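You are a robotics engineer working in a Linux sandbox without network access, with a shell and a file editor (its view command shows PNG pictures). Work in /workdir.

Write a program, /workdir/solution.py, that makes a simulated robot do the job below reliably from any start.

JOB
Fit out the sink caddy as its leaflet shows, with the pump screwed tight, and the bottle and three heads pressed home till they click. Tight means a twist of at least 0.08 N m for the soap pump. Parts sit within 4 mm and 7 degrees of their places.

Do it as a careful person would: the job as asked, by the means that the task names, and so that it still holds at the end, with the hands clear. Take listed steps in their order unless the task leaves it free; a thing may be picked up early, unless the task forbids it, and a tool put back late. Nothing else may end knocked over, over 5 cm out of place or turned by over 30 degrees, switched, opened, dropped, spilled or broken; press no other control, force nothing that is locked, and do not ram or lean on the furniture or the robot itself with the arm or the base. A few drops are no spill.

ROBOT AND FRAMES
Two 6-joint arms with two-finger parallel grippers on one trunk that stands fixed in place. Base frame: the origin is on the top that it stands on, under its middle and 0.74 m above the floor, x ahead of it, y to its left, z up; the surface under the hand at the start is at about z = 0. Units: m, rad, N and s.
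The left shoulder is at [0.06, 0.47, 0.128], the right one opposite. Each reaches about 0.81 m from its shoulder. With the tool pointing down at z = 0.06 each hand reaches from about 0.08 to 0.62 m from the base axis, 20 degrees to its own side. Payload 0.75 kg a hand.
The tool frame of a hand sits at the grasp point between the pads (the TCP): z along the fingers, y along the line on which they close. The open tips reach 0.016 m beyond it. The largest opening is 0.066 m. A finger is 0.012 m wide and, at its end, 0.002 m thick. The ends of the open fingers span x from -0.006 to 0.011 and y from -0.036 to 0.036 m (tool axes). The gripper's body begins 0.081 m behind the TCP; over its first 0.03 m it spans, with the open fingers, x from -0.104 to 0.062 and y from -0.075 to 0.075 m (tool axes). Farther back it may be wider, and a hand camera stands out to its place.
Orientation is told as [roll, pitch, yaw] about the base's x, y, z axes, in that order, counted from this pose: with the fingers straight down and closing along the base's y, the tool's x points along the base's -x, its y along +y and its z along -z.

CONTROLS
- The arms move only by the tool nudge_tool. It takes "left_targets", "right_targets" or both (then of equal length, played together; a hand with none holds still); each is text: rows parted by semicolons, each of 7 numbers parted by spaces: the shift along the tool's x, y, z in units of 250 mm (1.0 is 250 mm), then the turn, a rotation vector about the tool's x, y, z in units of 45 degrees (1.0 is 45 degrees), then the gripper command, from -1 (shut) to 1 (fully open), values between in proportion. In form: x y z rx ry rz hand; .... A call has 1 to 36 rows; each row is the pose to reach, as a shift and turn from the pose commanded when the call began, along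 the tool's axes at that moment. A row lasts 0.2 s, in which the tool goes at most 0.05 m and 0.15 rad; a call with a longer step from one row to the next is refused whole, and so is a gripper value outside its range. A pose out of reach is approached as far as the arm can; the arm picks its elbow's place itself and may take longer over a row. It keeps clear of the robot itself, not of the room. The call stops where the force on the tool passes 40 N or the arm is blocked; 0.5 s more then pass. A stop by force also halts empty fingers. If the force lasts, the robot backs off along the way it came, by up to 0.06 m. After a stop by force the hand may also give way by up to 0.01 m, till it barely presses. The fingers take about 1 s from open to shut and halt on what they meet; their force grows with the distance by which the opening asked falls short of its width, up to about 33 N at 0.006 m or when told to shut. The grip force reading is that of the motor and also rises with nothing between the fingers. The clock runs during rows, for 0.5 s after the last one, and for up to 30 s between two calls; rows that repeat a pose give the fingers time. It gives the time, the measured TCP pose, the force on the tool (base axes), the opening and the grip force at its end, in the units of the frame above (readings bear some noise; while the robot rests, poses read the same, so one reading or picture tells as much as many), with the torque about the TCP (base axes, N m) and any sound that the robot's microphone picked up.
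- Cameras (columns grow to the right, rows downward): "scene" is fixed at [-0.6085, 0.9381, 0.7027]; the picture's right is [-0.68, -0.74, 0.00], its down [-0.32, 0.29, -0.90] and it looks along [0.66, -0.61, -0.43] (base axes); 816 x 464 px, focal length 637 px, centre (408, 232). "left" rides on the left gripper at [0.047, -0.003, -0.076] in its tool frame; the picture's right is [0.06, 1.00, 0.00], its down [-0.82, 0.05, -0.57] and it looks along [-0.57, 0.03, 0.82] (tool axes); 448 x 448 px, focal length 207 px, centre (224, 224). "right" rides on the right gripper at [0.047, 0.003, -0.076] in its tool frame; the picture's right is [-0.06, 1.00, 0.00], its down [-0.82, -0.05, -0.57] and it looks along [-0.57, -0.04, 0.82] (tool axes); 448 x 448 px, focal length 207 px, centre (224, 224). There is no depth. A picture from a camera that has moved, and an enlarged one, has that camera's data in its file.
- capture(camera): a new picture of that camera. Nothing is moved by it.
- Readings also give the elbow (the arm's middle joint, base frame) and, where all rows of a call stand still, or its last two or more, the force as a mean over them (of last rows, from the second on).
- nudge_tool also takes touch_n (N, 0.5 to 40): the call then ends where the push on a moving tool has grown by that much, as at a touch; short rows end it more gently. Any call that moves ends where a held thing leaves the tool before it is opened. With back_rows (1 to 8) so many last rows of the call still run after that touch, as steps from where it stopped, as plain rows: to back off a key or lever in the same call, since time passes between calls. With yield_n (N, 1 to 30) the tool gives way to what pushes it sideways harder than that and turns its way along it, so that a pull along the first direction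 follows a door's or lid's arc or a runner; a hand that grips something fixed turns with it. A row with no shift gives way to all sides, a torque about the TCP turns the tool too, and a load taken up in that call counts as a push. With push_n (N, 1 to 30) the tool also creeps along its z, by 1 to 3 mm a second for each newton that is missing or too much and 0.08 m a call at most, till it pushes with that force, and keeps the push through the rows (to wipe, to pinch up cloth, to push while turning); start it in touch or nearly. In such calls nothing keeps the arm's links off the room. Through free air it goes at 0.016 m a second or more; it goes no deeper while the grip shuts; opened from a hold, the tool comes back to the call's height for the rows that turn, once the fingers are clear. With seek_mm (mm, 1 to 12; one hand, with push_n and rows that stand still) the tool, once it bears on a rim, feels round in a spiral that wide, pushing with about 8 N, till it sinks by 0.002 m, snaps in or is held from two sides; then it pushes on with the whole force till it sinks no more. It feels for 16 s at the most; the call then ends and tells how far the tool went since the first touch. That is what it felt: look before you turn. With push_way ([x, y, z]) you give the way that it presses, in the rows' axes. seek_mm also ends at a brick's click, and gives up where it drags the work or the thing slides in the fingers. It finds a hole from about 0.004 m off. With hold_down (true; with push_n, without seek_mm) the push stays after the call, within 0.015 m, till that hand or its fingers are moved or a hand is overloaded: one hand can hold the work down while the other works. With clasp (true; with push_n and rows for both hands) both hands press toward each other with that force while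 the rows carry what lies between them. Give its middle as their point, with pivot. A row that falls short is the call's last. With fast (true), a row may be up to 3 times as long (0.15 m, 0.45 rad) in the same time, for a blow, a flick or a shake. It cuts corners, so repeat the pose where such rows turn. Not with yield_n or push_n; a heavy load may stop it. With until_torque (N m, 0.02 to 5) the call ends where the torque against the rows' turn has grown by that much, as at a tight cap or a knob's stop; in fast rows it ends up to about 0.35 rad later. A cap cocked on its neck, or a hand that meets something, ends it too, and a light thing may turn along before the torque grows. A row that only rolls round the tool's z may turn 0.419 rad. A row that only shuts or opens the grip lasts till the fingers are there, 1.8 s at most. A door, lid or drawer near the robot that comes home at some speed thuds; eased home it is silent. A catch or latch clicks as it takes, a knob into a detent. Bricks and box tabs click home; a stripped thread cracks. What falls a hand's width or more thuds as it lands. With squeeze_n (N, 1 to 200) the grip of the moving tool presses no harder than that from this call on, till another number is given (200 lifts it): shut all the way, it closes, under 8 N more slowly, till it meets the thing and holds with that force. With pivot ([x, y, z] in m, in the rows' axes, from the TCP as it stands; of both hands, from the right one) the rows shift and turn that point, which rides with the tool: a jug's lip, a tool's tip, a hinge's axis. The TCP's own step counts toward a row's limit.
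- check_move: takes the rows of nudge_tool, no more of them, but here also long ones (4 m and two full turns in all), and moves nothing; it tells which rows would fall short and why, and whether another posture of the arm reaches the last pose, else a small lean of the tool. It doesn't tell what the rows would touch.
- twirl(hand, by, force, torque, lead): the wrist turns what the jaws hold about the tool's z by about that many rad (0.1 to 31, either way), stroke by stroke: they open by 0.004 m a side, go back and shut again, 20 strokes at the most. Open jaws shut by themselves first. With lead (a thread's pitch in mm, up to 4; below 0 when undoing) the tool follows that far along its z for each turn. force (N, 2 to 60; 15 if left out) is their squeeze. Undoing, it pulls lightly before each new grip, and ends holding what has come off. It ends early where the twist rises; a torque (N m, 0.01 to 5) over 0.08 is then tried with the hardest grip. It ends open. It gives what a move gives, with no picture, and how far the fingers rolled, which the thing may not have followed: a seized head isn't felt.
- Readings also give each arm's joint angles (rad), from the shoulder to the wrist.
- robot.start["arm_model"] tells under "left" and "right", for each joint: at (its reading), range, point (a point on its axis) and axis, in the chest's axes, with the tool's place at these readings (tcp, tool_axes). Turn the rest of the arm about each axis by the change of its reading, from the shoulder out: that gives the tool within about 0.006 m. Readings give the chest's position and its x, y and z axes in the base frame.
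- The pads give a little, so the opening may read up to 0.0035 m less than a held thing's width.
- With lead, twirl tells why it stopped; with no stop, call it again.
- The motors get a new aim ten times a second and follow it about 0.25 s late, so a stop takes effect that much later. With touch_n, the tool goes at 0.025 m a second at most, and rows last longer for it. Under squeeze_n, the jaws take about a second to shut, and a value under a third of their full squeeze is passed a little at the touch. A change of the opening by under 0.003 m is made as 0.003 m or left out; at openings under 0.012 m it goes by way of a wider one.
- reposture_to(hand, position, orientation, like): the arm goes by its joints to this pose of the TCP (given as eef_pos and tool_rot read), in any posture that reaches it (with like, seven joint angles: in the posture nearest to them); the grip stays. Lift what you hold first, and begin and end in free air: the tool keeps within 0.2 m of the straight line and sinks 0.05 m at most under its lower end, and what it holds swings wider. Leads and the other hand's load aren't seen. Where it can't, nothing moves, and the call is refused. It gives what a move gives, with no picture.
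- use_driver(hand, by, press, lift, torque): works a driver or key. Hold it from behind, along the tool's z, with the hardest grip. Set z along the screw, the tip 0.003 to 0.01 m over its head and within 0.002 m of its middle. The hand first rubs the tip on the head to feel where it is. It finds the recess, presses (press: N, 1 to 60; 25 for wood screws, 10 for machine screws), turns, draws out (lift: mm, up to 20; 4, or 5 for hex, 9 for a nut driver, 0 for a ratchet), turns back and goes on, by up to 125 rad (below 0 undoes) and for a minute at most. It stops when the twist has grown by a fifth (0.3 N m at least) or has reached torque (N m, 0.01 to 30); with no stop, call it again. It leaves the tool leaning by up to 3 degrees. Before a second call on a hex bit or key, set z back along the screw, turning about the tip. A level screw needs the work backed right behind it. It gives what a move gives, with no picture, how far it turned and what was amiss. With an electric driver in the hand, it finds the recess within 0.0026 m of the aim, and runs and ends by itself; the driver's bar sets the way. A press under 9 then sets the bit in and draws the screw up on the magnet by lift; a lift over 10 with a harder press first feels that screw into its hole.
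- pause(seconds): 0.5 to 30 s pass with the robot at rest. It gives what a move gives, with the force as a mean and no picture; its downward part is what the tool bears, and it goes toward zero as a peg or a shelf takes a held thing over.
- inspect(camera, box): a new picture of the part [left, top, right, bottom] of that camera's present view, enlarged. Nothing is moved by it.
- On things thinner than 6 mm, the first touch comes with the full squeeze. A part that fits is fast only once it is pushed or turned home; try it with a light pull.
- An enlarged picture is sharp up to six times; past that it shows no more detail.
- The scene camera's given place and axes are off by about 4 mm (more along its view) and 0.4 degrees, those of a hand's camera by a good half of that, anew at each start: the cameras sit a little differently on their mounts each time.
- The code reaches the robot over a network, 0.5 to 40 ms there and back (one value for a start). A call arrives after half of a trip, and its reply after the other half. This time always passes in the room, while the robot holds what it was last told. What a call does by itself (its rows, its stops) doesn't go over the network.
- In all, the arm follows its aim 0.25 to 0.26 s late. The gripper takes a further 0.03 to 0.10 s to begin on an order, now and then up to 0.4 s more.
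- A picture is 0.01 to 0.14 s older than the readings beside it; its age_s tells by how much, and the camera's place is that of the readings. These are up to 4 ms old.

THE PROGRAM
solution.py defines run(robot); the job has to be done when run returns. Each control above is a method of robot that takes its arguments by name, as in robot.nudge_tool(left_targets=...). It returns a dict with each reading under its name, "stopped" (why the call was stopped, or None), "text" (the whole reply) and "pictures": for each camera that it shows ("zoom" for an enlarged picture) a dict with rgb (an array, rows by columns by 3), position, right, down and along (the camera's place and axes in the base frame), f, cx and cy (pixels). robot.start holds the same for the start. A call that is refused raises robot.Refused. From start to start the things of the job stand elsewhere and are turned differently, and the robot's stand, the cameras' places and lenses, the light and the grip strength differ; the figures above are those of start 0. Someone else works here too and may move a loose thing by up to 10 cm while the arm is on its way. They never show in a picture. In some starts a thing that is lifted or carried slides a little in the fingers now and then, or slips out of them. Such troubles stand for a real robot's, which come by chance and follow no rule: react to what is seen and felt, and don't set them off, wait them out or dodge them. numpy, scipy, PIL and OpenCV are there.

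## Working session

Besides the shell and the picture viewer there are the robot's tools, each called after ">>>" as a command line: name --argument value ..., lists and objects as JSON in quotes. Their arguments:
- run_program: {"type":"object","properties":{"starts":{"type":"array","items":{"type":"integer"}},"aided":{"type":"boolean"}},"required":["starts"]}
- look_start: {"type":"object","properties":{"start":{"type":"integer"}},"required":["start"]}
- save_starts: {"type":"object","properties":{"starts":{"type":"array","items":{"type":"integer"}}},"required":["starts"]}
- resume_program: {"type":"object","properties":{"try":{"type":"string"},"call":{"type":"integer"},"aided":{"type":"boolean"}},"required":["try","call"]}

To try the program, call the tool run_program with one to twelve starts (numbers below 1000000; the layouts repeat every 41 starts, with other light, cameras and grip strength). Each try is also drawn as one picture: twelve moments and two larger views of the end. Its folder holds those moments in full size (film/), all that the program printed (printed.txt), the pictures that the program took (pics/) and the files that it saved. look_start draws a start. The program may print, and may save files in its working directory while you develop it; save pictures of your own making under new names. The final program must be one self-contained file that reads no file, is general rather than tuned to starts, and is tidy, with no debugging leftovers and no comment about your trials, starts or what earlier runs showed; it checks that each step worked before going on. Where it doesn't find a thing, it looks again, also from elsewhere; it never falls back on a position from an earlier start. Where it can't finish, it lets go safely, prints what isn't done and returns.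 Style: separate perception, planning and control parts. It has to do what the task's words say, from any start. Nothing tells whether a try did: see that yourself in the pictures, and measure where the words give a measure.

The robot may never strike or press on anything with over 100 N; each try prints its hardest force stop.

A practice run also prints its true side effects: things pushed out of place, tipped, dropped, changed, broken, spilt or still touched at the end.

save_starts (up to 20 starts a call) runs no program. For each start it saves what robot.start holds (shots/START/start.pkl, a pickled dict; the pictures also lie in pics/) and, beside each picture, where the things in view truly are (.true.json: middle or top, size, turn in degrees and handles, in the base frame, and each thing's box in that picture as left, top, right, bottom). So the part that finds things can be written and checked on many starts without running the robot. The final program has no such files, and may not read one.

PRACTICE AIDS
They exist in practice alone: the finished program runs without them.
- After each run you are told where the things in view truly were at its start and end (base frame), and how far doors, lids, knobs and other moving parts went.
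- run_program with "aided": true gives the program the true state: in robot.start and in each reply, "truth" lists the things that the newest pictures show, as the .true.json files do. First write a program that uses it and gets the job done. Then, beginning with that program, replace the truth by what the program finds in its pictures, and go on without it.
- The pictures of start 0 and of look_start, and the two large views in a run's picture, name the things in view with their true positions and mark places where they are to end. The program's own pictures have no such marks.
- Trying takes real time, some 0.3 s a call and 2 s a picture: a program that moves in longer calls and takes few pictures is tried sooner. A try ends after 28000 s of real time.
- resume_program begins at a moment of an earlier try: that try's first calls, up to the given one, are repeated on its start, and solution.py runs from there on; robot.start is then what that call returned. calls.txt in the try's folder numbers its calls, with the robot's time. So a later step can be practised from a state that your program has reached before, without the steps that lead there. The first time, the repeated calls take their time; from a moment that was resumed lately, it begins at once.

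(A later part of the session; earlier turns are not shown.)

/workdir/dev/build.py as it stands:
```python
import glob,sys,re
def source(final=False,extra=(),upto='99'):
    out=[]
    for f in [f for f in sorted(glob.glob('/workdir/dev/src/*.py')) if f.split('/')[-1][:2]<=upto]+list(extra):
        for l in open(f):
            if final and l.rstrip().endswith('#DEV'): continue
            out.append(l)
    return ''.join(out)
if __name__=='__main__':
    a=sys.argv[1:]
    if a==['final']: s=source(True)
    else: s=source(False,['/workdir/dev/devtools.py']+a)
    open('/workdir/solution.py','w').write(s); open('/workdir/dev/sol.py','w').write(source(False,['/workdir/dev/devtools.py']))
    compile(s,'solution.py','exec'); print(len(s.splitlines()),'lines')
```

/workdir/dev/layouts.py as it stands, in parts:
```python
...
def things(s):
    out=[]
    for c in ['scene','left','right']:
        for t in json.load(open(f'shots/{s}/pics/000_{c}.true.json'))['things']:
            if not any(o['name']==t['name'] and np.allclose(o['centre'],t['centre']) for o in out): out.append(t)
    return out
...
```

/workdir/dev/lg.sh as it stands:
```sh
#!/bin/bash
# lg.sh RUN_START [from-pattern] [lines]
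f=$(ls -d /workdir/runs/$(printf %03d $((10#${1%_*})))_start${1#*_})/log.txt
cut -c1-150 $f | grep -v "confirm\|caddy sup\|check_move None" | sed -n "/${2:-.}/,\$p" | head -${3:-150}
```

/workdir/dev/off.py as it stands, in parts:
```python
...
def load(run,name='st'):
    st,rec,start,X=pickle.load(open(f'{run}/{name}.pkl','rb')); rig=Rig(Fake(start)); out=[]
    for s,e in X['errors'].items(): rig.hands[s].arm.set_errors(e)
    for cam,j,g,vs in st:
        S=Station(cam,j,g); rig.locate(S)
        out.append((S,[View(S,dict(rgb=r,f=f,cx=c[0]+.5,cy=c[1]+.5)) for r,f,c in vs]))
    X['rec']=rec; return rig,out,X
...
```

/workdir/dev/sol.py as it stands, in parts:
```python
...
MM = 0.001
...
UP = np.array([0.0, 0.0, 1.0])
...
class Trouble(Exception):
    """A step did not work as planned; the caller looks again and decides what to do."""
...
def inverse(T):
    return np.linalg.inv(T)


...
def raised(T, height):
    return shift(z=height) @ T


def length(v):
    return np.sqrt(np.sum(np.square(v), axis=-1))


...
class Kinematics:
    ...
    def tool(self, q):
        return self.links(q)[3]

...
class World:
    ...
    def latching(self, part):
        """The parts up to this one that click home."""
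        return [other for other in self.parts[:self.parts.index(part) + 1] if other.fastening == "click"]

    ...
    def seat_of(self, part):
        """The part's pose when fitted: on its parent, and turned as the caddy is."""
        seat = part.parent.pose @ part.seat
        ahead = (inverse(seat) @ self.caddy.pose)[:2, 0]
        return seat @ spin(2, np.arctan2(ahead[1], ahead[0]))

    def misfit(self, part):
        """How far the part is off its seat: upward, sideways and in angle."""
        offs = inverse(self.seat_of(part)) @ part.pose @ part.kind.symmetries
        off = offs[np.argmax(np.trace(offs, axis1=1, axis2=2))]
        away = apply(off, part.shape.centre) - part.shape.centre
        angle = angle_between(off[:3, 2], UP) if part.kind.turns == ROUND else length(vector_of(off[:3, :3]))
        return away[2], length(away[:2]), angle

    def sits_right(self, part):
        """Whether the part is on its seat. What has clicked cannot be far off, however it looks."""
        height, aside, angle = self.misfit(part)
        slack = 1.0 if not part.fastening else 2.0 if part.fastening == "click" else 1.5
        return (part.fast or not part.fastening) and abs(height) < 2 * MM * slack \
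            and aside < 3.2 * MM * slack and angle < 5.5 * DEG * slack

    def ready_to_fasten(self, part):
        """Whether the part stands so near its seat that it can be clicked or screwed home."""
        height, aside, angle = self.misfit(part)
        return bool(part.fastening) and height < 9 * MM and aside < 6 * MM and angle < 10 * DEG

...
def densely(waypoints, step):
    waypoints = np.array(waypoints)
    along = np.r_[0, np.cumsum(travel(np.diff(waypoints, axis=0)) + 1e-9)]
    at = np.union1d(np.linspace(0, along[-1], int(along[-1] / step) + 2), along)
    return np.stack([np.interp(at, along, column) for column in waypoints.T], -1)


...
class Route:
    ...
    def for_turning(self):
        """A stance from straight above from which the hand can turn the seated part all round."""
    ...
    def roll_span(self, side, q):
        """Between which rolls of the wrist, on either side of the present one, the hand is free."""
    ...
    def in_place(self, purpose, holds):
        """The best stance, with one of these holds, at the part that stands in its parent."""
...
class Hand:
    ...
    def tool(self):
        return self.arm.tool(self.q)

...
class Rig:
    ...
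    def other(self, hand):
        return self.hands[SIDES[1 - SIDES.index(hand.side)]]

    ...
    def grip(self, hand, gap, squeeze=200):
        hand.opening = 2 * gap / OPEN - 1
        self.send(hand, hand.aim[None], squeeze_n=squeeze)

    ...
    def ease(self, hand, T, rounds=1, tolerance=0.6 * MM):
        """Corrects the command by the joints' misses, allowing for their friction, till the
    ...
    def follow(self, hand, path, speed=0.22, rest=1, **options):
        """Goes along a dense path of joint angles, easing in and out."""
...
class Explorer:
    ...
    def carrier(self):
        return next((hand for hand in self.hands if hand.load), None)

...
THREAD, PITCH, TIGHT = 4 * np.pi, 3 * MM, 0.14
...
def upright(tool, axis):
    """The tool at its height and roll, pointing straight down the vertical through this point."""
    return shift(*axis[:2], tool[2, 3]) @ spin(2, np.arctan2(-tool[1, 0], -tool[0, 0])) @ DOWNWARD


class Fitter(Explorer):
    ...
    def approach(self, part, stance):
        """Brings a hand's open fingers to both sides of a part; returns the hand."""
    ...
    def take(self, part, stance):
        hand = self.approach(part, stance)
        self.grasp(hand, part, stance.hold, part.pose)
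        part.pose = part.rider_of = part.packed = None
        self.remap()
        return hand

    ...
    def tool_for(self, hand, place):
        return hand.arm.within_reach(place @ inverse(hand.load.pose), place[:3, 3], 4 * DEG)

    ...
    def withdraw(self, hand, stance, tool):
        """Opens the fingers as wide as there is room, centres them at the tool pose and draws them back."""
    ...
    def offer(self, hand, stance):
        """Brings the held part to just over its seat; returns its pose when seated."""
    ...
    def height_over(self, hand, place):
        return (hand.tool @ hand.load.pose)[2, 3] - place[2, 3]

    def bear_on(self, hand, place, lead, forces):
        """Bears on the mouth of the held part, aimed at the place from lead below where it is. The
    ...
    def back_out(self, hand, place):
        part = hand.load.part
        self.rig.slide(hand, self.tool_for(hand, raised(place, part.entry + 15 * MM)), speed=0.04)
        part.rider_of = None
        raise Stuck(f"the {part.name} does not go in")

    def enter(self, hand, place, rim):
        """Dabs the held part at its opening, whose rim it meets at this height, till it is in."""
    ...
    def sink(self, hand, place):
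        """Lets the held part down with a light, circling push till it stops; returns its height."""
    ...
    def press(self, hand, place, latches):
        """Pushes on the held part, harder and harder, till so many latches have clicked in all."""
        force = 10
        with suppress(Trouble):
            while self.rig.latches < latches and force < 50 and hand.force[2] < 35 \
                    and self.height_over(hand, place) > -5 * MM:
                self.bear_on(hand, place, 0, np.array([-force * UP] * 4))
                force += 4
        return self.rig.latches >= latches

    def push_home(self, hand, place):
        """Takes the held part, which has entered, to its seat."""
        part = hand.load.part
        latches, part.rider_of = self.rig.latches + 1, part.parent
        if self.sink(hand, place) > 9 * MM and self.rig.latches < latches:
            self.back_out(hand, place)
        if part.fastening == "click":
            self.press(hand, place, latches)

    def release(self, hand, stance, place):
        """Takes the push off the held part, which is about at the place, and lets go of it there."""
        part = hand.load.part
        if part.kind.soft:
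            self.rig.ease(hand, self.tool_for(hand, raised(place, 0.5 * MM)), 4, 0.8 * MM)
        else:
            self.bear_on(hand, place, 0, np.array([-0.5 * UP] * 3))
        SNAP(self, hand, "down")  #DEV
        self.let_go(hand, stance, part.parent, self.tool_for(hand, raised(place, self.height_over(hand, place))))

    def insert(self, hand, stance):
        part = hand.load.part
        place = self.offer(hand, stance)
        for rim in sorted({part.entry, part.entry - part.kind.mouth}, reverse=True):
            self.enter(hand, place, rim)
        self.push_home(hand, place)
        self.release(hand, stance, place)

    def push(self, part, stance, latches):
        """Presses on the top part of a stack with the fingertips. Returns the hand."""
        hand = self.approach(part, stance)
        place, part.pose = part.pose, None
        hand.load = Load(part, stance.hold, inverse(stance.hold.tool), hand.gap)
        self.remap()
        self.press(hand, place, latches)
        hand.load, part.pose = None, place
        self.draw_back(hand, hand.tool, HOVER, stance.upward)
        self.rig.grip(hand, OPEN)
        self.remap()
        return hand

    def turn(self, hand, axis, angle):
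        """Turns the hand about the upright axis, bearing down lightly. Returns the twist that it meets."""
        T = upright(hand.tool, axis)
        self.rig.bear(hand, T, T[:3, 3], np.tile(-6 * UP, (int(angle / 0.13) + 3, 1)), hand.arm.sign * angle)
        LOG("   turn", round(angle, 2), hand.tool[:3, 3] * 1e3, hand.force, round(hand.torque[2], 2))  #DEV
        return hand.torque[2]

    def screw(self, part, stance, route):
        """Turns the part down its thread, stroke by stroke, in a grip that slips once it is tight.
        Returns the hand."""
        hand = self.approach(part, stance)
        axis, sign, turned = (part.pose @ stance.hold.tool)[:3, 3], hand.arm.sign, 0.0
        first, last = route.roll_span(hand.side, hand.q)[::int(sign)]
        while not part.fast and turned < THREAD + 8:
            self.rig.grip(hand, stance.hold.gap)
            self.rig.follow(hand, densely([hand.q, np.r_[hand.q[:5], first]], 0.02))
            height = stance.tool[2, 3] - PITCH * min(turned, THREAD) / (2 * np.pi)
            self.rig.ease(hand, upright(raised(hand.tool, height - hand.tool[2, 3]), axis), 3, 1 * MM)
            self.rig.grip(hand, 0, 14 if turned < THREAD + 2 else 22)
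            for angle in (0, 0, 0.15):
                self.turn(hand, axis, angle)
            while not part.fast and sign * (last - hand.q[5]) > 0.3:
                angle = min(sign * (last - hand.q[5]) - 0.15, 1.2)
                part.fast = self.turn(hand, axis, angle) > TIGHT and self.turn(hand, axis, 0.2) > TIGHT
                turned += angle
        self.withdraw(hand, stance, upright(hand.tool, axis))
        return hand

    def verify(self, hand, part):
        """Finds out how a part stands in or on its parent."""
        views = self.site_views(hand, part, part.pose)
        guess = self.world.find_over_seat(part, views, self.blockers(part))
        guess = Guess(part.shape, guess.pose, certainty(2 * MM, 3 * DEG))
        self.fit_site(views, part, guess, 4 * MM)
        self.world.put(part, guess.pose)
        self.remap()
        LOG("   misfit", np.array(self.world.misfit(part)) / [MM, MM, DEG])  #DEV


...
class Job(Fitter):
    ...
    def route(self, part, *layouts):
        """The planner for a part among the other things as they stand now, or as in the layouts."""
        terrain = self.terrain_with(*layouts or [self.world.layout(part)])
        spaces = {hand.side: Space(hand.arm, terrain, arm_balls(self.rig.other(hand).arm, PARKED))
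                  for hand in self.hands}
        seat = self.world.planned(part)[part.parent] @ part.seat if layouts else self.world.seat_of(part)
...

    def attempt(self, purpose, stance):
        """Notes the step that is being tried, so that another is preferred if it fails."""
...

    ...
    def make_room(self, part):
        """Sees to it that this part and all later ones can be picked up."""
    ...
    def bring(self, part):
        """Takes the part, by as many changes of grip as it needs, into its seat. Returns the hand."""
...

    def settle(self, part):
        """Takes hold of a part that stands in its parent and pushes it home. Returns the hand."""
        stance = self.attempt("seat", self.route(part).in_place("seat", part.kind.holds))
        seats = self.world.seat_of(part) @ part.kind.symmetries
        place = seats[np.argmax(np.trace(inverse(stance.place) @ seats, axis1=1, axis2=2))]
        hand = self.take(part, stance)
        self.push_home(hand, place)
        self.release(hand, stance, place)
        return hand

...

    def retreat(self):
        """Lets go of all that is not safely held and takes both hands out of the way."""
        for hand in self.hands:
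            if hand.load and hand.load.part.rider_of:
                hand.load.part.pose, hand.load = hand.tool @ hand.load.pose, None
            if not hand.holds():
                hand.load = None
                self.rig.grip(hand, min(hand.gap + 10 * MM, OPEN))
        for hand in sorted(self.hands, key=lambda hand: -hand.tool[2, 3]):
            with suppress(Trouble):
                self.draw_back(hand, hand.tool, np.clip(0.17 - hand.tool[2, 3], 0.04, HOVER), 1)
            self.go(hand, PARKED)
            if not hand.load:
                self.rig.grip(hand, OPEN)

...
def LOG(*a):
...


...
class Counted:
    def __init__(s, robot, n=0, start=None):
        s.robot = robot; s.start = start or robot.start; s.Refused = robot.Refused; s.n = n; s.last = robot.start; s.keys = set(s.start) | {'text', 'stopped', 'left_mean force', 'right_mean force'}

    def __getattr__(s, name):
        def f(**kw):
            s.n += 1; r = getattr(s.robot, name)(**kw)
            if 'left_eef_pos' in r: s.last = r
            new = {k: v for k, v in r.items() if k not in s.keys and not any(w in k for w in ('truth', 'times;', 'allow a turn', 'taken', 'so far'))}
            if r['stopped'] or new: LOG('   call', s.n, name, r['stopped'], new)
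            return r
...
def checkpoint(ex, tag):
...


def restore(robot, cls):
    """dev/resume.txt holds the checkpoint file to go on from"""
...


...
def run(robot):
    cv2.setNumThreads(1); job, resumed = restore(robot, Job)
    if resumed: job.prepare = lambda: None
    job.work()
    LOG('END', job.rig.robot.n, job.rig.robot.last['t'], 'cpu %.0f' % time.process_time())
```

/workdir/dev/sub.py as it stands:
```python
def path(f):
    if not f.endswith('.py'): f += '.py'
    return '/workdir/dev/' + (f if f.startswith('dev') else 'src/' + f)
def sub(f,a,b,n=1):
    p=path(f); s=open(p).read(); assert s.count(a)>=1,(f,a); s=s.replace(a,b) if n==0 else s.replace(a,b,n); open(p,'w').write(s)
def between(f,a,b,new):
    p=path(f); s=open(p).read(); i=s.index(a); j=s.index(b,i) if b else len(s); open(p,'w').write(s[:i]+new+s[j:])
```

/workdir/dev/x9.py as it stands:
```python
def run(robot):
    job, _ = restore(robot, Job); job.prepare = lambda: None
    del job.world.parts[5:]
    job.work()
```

>>> resume_program --try "051_start23" --call 378 --aided true

```text
start 23: the program ran to its end; ended at 590 s after 18 calls; force stops 0; side effects: none; picture: runs/053_start23/film.png
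truly, at the start (base frame, m): sink caddy middle [0.419, -0.032, 0.021], turned 97.0 degrees; caddy divider middle [0.341, 0.382, 0.032], turned -55.0 degrees; caddy divider middle [0.367, 0.345, 0.032], turned -55.0 degrees; washing-up pad middle [0.212, 0.182, 0.013], turned -41.0 degrees; washing-up pad middle [0.14, -0.003, 0.013], turned -10.0 degrees; washing-up pad middle [0.254, -0.046, 0.013], turned -66.0 degrees; dish brush handle middle [0.292, -0.249, 0.054], turned -102.0 degrees; cup brush handle middle [0.342, -0.276, 0.064], turned -121.0 degrees; dish soap bottle middle [0.201, 0.355, 0.027], turned -44.0 degrees; soap pump middle [0.552, 0.366, 0.017], turned 68.0 degrees; pump head middle [0.442, -0.346, 0.011], turned 23.0 degrees; dish brush head middle [0.521, -0.288, 0.022], turned -170.0 degrees; cup brush head middle [0.404, -0.276, 0.02], turned -96.0 degrees; caddy leaflet middle [0.615, 0.005, 0.133], turned -93.0 degrees; packing block middle [0.367, 0.345, 0.034], turned -55.0 degrees
truly, at the end (base frame, m): sink caddy middle [0.418, -0.031, 0.021], turned 97.0 degrees; caddy divider middle [0.419, -0.036, 0.038], turned 97.0 degrees; caddy divider middle [0.422, -0.071, 0.038], turned -83.0 degrees; washing-up pad middle [0.212, 0.182, 0.013], turned -41.0 degrees; washing-up pad middle [0.14, -0.003, 0.013], turned -10.0 degrees; washing-up pad middle [0.254, -0.046, 0.013], turned -66.0 degrees; dish brush handle middle [0.292, -0.249, 0.054], turned -102.0 degrees; cup brush handle middle [0.342, -0.276, 0.064], turned -121.0 degrees; dish soap bottle middle [0.43, -0.144, 0.059], turned 96.0 degrees; soap pump middle [0.43, -0.144, 0.084], turned 129.0 degrees; pump head middle [0.442, -0.346, 0.011], turned 23.0 degrees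; dish brush head middle [0.521, -0.288, 0.022], turned -170.0 degrees; cup brush head middle [0.404, -0.276, 0.02], turned -96.0 degrees; caddy leaflet middle [0.615, 0.005, 0.133], turned -93.0 degrees; packing block middle [0.365, 0.346, 0.034], turned -55.0 degrees
```

```bash
cd /workdir; cut -c1-200 runs/053_start23/log.txt; cat runs/053_start23/printed.txt | tail; grep "^378" runs/051_start23/calls.txt
```

```text
pop 580.6
TRUTH start [([0.0, 0.042], 97.0, 0), ([0.01, 0.109], 96.0, 2), ([0.031, 0.137], 128.0, 2)] [ 424.39 -145.93  115.37] [-2.9 -2.4  2.8] latches 1
TRUTH aimed [([0.0, 0.042], 97.0, 0), ([0.01, 0.109], 96.0, 2), ([0.031, 0.137], 129.0, 2)] [ 424.3  -145.93  115.49] [-0.2 -2.5  0.9] latches 1
TRUTH opened [([0.0, 0.042], 97.0, 0), ([0.011, 0.107], 97.0, 0), ([0.032, 0.136], 129.0, 0)] [ 424.01 -145.74  115.69] [-1.17 -0.97 -0.23] latches 1
TRUTH pull [([0.0, 0.042], 97.0, 0), ([0.013, 0.11], 96.0, 0), ([0.034, 0.138], 129.0, 0)] [ 424.31 -146.04  117.97] [-0.2  0.  -1.2] latches 1
TRUTH pull [([0.0, 0.042], 97.0, 0), ([0.016, 0.112], 96.0, 0), ([0.037, 0.141], 129.0, 0)] [ 424.54 -145.92  120.77] [ 0.3  0.3 -1.8] latches 1
TRUTH pull [([0.0, 0.042], 97.0, 0), ([0.017, 0.113], 96.0, 0), ([0.037, 0.141], 129.0, 0)] [ 424.47 -145.79  121.28] [ 3.3  2.6 -1.7] latches 1
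TRUTH down [([0.0, 0.042], 97.0, 0), ([0.011, 0.107], 96.0, 0), ([0.032, 0.136], 129.0, 0)] [ 424.32 -145.92  115.5 ] [-3.9 -2.1 -0.3] latches 1
TRUTH opened [([0.0, 0.042], 97.0, 0), ([0.011, 0.107], 96.0, 0), ([0.032, 0.136], 129.0, 0)] [ 424.12 -146.12  115.61] [-2.75 -2.43 -0.75] latches 1
378 580.6 s nudge_tool
```

```bash
cd /workdir; grep "call 4[01]" runs/051_start23/log.txt; grep -n "call" runs/045_start23/log.txt | grep -v check_move; grep -n "call 361" runs/046_start23/log.txt
```

```text
   call 409 nudge_tool stopped in row 4 (right hand): the force on the tool passed its limit at 40 N (the readings are from after the stop); the commanded pose is now the measured one {'stopped in row 4 (right hand)': 'the force on the tool passed its limit at 40 N (the readings are from after the stop); the commanded pose is now the measured one'}
44:   call 397 twirl it has come off its thread and is still held {'heard': 'pop', 'fingers rolled': 1.047, 'strokes': 1}
94:   call 472 twirl None {'fingers rolled': 4.992, 'strokes': 3}
95:   call 473 twirl None {'fingers rolled': 4.992, 'strokes': 3}
96:   call 474 twirl the twist at the wrist rose to the torque asked for {'fingers rolled': 2.81, 'strokes': 3}
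144:   call 581 nudge_tool None {'heard': 'snap'}
25:   call 361 nudge_tool stopped in row 4 (right hand): the force on the tool passed its limit at 41 N (the readings are from after the stop); the commanded pose is now the measured one {'stopped in row 4 (right hand)': 'the force on the tool passed its limit at 41 N (the readings are from after the stop); the commanded pose is now the measured one'}
```

```bash
cd /workdir; ls runs/051_start23/*.pkl; sed -n 379,415p runs/051_start23/calls.txt | tr '\n' ';'; echo runs/051_start23/cp_415.pkl > dev/resume.txt; cat > dev/x10.py <<'E'
def TRUTH(job, tag):
    r = job.rig.robot.capture(camera='scene'); h = job.rig.hands['right']
    LOG('TRUTH', tag, [(t['foot_top_z'], t['yaw'], t['tilt']) for t in r['truth'] if t['name'] in ('dish soap bottle', 'soap pump', 'sink caddy')], h.tool[:3, 3] * 1e3, h.force, 'latches', job.rig.latches)


def run(robot):
    job, _ = restore(robot, Job); W = job.world; rig = job.rig
    LOG(robot.start.get('heard'), robot.start['t'], robot.start['text'][-200:])
    pump = W.things['pump']; TRUTH(job, 'start')
    hand = job.approach(pump, job.route(pump).for_turning())
    rig.grip(hand, 0, 20); T = hand.tool
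    for h in (2, 4, 6): rig.ease(hand, raised(T, h * MM), 1); TRUTH(job, 'pull')
    for h in (3, 0, 0): rig.ease(hand, raised(T, h * MM), 1)
    TRUTH(job, 'down'); rig.grip(hand, 0.046); TRUTH(job, 'opened')
E
python3 dev/build.py dev/x10.py
```

```text
runs/051_start23/cp_323.pkl
runs/051_start23/cp_415.pkl
runs/051_start23/cp_432.pkl
runs/051_start23/cp_466.pkl
runs/051_start23/moves.pkl
379 581.9 s nudge_tool;380 583.0 s nudge_tool;381 584.1 s nudge_tool;382 585.0 s nudge_tool;383 587.4 s nudge_tool;384 588.3 s nudge_tool;385 588.3 s inspect;386 588.3 s inspect;387 588.3 s inspect;388 588.4 s inspect;389 590.0 s nudge_tool;390 591.3 s nudge_tool;391 591.4 s inspect;392 591.4 s check_move;393 593.3 s nudge_tool;394 593.3 s inspect;395 594.6 s nudge_tool;396 596.0 s nudge_tool;397 597.0 s nudge_tool;398 598.3 s nudge_tool;399 599.4 s nudge_tool;400 600.3 s nudge_tool;401 601.2 s nudge_tool;402 602.8 s nudge_tool;403 604.1 s nudge_tool;404 605.4 s nudge_tool;405 606.7 s nudge_tool;406 608.0 s nudge_tool;407 609.3 s nudge_tool;408 610.6 s nudge_tool;409 612.2 s nudge_tool;410 614.5 s nudge_tool;411 615.9 s nudge_tool;412 615.9 s inspect;413 615.9 s inspect;414 615.9 s inspect;415 615.9 s inspect;2801 lines
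```

>>> resume_program --try "051_start23" --call 415 --aided true

```text
start 23: the program ran to its end; ended at 638 s after 28 calls; force stops 1, the hardest at 40 N; side effects: none; picture: runs/054_start23/film.png
truly, at the start (base frame, m): sink caddy middle [0.419, -0.032, 0.021], turned 97.0 degrees; caddy divider middle [0.341, 0.382, 0.032], turned -55.0 degrees; caddy divider middle [0.367, 0.345, 0.032], turned -55.0 degrees; washing-up pad middle [0.212, 0.182, 0.013], turned -41.0 degrees; washing-up pad middle [0.14, -0.003, 0.013], turned -10.0 degrees; washing-up pad middle [0.254, -0.046, 0.013], turned -66.0 degrees; dish brush handle middle [0.292, -0.249, 0.054], turned -102.0 degrees; cup brush handle middle [0.342, -0.276, 0.064], turned -121.0 degrees; dish soap bottle middle [0.201, 0.355, 0.027], turned -44.0 degrees; soap pump middle [0.552, 0.366, 0.017], turned 68.0 degrees; pump head middle [0.442, -0.346, 0.011], turned 23.0 degrees; dish brush head middle [0.521, -0.288, 0.022], turned -170.0 degrees; cup brush head middle [0.404, -0.276, 0.02], turned -96.0 degrees; caddy leaflet middle [0.615, 0.005, 0.133], turned -93.0 degrees; packing block middle [0.367, 0.345, 0.034], turned -55.0 degrees
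truly, at the end (base frame, m): sink caddy middle [0.418, -0.031, 0.021], turned 97.0 degrees; caddy divider middle [0.419, -0.036, 0.038], turned 97.0 degrees; caddy divider middle [0.422, -0.071, 0.038], turned -83.0 degrees; washing-up pad middle [0.212, 0.182, 0.013], turned -41.0 degrees; washing-up pad middle [0.14, -0.003, 0.013], turned -10.0 degrees; washing-up pad middle [0.254, -0.046, 0.013], turned -66.0 degrees; dish brush handle middle [0.292, -0.249, 0.054], turned -102.0 degrees; cup brush handle middle [0.342, -0.276, 0.064], turned -121.0 degrees; dish soap bottle middle [0.431, -0.144, 0.059], turned 96.0 degrees; soap pump middle [0.431, -0.144, 0.084], turned 129.0 degrees; pump head middle [0.442, -0.346, 0.011], turned 23.0 degrees; dish brush head middle [0.521, -0.288, 0.022], turned -170.0 degrees; cup brush head middle [0.404, -0.276, 0.02], turned -96.0 degrees; caddy leaflet middle [0.615, 0.005, 0.133], turned -93.0 degrees; packing block middle [0.365, 0.346, 0.034], turned -55.0 degrees
```

```bash
cd /workdir; cut -c1-200 runs/054_start23/log.txt; cat runs/054_start23/printed.txt | tail
```

```text
None 615.9 5.60 times; it has an f, cx and cy of its own
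TRUTH start [([0.0, 0.042], 97.0, 0), ([0.01, 0.106], 96.0, 0), ([0.031, 0.135], 129.0, 0)] [ 428.39 -144.58  220.88] [0.2 0.9 0. ] latches 1
   turning [ inf 0.03]
  [1] pump sup 0.90 seen 252 moved [ 0.4  0.4 -4.6] mm [-0.3  0.8 -0.1] deg
   call 421 check_move None {'every row is in reach': ''}
  [2] pump sup 0.93 seen 294 moved [-0.4  0.4 -0.7] mm [-0.   0.2 -0.1] deg
   eased in [0.5  1.88 0.62] [2.9 1.7 0.2]
TRUTH pull [([0.0, 0.042], 97.0, 0), ([0.014, 0.111], 96.0, 1), ([0.034, 0.139], 129.0, 1)] [ 426.6  -141.91  116.7 ] [ 0.5 -0.6 -2.1] latches 1
TRUTH pull [([0.0, 0.042], 97.0, 0), ([0.017, 0.114], 96.0, 1), ([0.037, 0.142], 129.0, 1)] [ 426.62 -141.62  119.79] [-0.3 -0.8 -2. ] latches 1
TRUTH pull [([0.0, 0.042], 97.0, 0), ([0.017, 0.114], 96.0, 1), ([0.037, 0.142], 129.0, 1)] [ 426.73 -141.6   120.09] [2.7 2.6 0.1] latches 1
TRUTH down [([0.0, 0.042], 97.0, 0), ([0.012, 0.109], 97.0, 1), ([0.032, 0.137], 130.0, 1)] [ 426.01 -142.64  114.73] [-2.5 -1.2 -1.6] latches 1
TRUTH opened [([0.0, 0.042], 97.0, 0), ([0.011, 0.107], 96.0, 0), ([0.032, 0.136], 129.0, 0)] [ 426.6  -143.24  115.11] [-2.35 -1.8  -0.93] latches 1
```

```bash
cd /workdir; python3 - <<'E'
import sys; sys.path.insert(0,'dev')
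from sub import *
between('85_skills','    def push_home(','    def release(','''    def push_home(self, hand, place, latches):
        """Takes the held part, which has entered, to its seat."""
        part = hand.load.part
        part.rider_of = part.parent
        heard = self.rig.latches
        if self.sink(hand, place) > 11 * MM and self.rig.latches <= heard and not part.fast:
            self.back_out(hand, place)
        self.press(hand, place, latches)

''')
between('85_skills','    def insert(','    def push(','''    def insert(self, hand, stance):
        part = hand.load.part
        place = self.offer(hand, stance)
        for rim in sorted({part.entry, part.entry - part.kind.mouth}, reverse=True):
            self.enter(hand, place, rim)
        self.push_home(hand, place, self.rig.latches + 1 if part.fastening == "click" else -np.inf)
        self.release(hand, stance, place)

    def reseat(self, part, stance, latches):
        """Lifts a part that stands in its parent a little, which frees it if it is jammed and lets
        a latch take again, and pushes it home. Returns the hand."""
        seats = self.world.seat_of(part) @ part.kind.symmetries
        place = seats[np.argmax(np.trace(inverse(stance.place) @ seats, axis1=1, axis2=2))]
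        hand = self.take(part, stance)
        part.rider_of, height = part.parent, self.height_over(hand, place)
        for lift in (4 * MM, 8 * MM):
            self.rig.ease(hand, self.tool_for(hand, raised(place, height + lift)), 2, 1 * MM)
        self.push_home(hand, place, latches)
        self.release(hand, stance, place)
        return hand

''')
sub('85_skills','''                self.bear_on(hand, place, 0, np.array([-force * UP] * 4))
                force += 4
        return self.rig.latches >= latches
''','''                self.bear_on(hand, place, 0, np.array([-force * UP] * 4))
                force += 4
''')
between('85_skills','    def screw(','    def verify(','''    def stroke(self, hand, part, axis, end):
        """Turns the gripped part till the wrist's roll is at the end, the part is tight or the
        fingers slip off it. Returns the angle."""
        start, sign = hand.q[5], hand.arm.sign
        twist = [self.turn(hand, axis, angle) for angle in (0, 0, 0.15)][-1]
        while not part.fast and sign * (end - hand.q[5]) > 0.3 and length(hand.tool[:2, 3] - axis[:2]) < 4 * MM:
            before, twist = twist, self.turn(hand, axis, 0.3)
            part.fast = (before + twist) / 2 > TIGHT
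        return sign * (hand.q[5] - start)

    def screw(self, part, stance, route):
        """Turns the part down its thread, stroke by stroke, in a grip that slips before the thread
        can strip. Returns the hand."""
        hand = self.approach(part, stance)
        axis, turned = (part.pose @ stance.hold.tool)[:3, 3], 0.0
        start, end = route.roll_span(hand.side, hand.q)[::int(hand.arm.sign)]
        while not part.fast and turned < 1.5 * THREAD:
            self.rig.grip(hand, stance.hold.gap)
            self.rig.follow(hand, densely([hand.q, np.r_[hand.q[:5], start]], 0.02))
            height = stance.tool[2, 3] - PITCH * min(turned, THREAD) / (2 * np.pi)
            self.rig.ease(hand, upright(raised(hand.tool, height - hand.tool[2, 3]), axis), 3, 1 * MM)
            self.rig.grip(hand, 0, 18 if turned < THREAD + 1 else 26)
            turned += max(self.stroke(hand, part, axis, end), 0.5)
        self.withdraw(hand, stance, upright(hand.tool, axis))
        return hand

''')
between('90_job','    def settle(','    def retreat(','''    def revisit(self, skill, part, holds, latches):
        """Uses a skill on a part that stands in its parent and looks at the result."""
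        stance = self.attempt(skill.__name__, self.route(part).in_place(skill.__name__, holds))
        self.verify(skill(part, stance, latches), part)

    def secure(self, part):
        """Presses home the stacks that have latches, in the grip and then with the fingertips,
        till every latch is heard to hold or has borne the hardest push twice."""
        due = self.world.latching(part)
        for top in 2 * list(dict.fromkeys(map(self.world.topmost, due[::-1]))):
            for skill, holds in ((self.reseat, top.kind.holds), (self.push, top.kind.pushes)):
                if self.rig.latches < len(due):
                    self.revisit(skill, top, holds, len(due))
        if part in due:
            part.fast = self.rig.latches >= len(due) or self.world.misfit(part)[0] < 2 * MM
        self.rig.latches = sum(other.fast for other in due)

    def fit_part(self, part):
        """One try at fitting a part; it counts as fitted once it is seen to sit right."""
        self.make_room(part)
        if part.pose is None and not self.carrier():
            raise Trouble(f"the {part.name} was not found")
        if part.rider_of is not part.parent:
            self.verify(self.bring(part), part)
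        elif not self.world.sits_right(part) and not self.world.ready_to_fasten(part):
            self.revisit(self.reseat, part, part.kind.holds, -np.inf)
        checkpoint(self, "released")  #DEV
        if part.fastening == "screw" and self.world.ready_to_fasten(part):
            route, part.fast = self.route(part), False
            self.verify(self.screw(part, self.attempt("turn", route.for_turning()), route), part)
        if self.world.ready_to_fasten(part) or not part.fastening:
            self.secure(part)
        part.fitted = self.world.sits_right(part)

''')
E
python3 dev/build.py dev/x9.py; cat > dev/x12.py <<'E'
def run(robot):
    job, _ = restore(robot, Job); W = job.world; rig = job.rig
    rig.latches = 0; pump = W.things['pump']
    job.secure(pump); LOG('latches', rig.latches)
E
python3 dev/build.py dev/x12.py
```

```text
2804 lines
2804 lines
```

>>> resume_program --try "051_start23" --call 415

```text
start 23: the program ran to its end; ended at 663 s after 40 calls; force stops 0; side effects: none; picture: runs/055_start23/film.png
truly, at the start (base frame, m): sink caddy middle [0.419, -0.032, 0.021], turned 97.0 degrees; caddy divider middle [0.341, 0.382, 0.032], turned -55.0 degrees; caddy divider middle [0.367, 0.345, 0.032], turned -55.0 degrees; washing-up pad middle [0.212, 0.182, 0.013], turned -41.0 degrees; washing-up pad middle [0.14, -0.003, 0.013], turned -10.0 degrees; washing-up pad middle [0.254, -0.046, 0.013], turned -66.0 degrees; dish brush handle middle [0.292, -0.249, 0.054], turned -102.0 degrees; cup brush handle middle [0.342, -0.276, 0.064], turned -121.0 degrees; dish soap bottle middle [0.201, 0.355, 0.027], turned -44.0 degrees; soap pump middle [0.552, 0.366, 0.017], turned 68.0 degrees; pump head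 middle [0.442, -0.346, 0.011], turned 23.0 degrees; dish brush head middle [0.521, -0.288, 0.022], turned -170.0 degrees; cup brush head middle [0.404, -0.276, 0.02], turned -96.0 degrees; caddy leaflet middle [0.615, 0.005, 0.133], turned -93.0 degrees; packing block middle [0.367, 0.345, 0.034], turned -55.0 degrees
truly, at the end (base frame, m): sink caddy middle [0.418, -0.031, 0.021], turned 97.0 degrees; caddy divider middle [0.419, -0.036, 0.038], turned 97.0 degrees; caddy divider middle [0.422, -0.071, 0.038], turned -83.0 degrees; washing-up pad middle [0.212, 0.182, 0.013], turned -41.0 degrees; washing-up pad middle [0.14, -0.003, 0.013], turned -10.0 degrees; washing-up pad middle [0.254, -0.046, 0.013], turned -66.0 degrees; dish brush handle middle [0.292, -0.249, 0.054], turned -102.0 degrees; cup brush handle middle [0.342, -0.276, 0.064], turned -121.0 degrees; dish soap bottle middle [0.431, -0.144, 0.058], turned 97.0 degrees; soap pump middle [0.431, -0.144, 0.083], turned 137.0 degrees; pump head middle [0.442, -0.346, 0.011], turned 23.0 degrees; dish brush head middle [0.521, -0.288, 0.022], turned -170.0 degrees; cup brush head middle [0.404, -0.276, 0.02], turned -96.0 degrees; caddy leaflet middle [0.615, 0.005, 0.133], turned -93.0 degrees; packing block middle [0.365, 0.346, 0.034], turned -55.0 degrees
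```

```bash
cd /workdir; dev/lg.sh 55_23; cat runs/055_start23/printed.txt | tail
```

```text
   reseat right lean 1 up 0.0 cost 0.24 [ 426.36 -143.67  111.23]
  [1] pump sup 0.89 seen 246 moved [0.1 0.3 0.1] mm [ 0.2 -0.1  0. ] deg
  [2] pump sup 0.92 seen 304 moved [-0.5  0.1  0.1] mm [0.  0.4 0.3] deg
   eased in [ 0.06 -0.44 -0.08] [0.5 0.8 1.5]
   grasp gap 0.0321
   bear 2.0 [-0.68 -0.03  5.22] [0.9 1.1 0.7] 0.0321
   bear 2.0 [-0.7   0.18  2.85] [-1.2  0.4 -0.5] 0.0321
   bear 2.0 [-0.71  0.1   1.54] [-1.4 -1.4  1.3] 0.0321
   bear 2.0 [-0.44  0.34  1.51] [-2.  -0.4  4.5] 0.0321
   bear 10.0 [-0.56  0.32  1.18] [-0.82 -0.48  8.58] 0.0321
   bear 14.0 [-0.56  0.32  0.98] [-2.12 -0.91 12.64] 0.0321
   bear 18.0 [-0.64  0.42  0.81] [-1.14 -0.78 17.21] 0.0321
   bear 22.0 [-0.58  0.36  0.69] [-1.75 -0.64 20.86] 0.0321
   bear 26.0 [-0.43  0.8   0.3 ] [-1.02  0.21 24.49] 0.0321
   bear 30.0 [-0.8   0.62 -0.59] [-2.79 -1.8  26.77] 0.0321
   call 443 nudge_tool None {'heard': 'snap'}
   bear 34.0 [-1.3  -0.48 -1.62] [-3.84 -3.34 33.95] 0.0324
   bear 0.5 [-1.08 -0.9  -1.08] [-4.33 -3.36  4.14] 0.0321
  [3] snap down
  [6] bottle sup 1.00 seen 288 moved [-0.8  0.3  0.9] mm [2.  1.6 1.9] deg
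  [7] pump sup 0.87 seen 416 moved [-0.4 -0.   0.4] mm [ 0.   0.4 -0. ] deg
   misfit [-0.76  0.71  1.73]
latches 1
```

```bash
cd /workdir; python3 - <<'E'
import sys; sys.path.insert(0,'dev')
from sub import *
sub('85_skills','''        hand = self.take(part, stance)
        part.rider_of, height = part.parent, self.height_over(hand, place)
''','''        hand = self.take(part, stance)
        if part.fast:
            place = hand.tool @ hand.load.pose
        part.rider_of, height = part.parent, self.height_over(hand, place)
''')
sub('devtools','''            if r['stopped'] or new: LOG(''','''            if 'heard' in r: s.sounds.append(r['heard'])
            if r['stopped'] or new: LOG(''')
sub('devtools','''s.n = n; s.last''','''s.n = n; s.sounds = []; s.last''')
sub('devtools','''    LOG('END', job.rig.robot.n''','''    print(*job.rig.robot.sounds)
    LOG('END', job.rig.robot.n''')
E
python3 dev/build.py
```

```text
2804 lines
```

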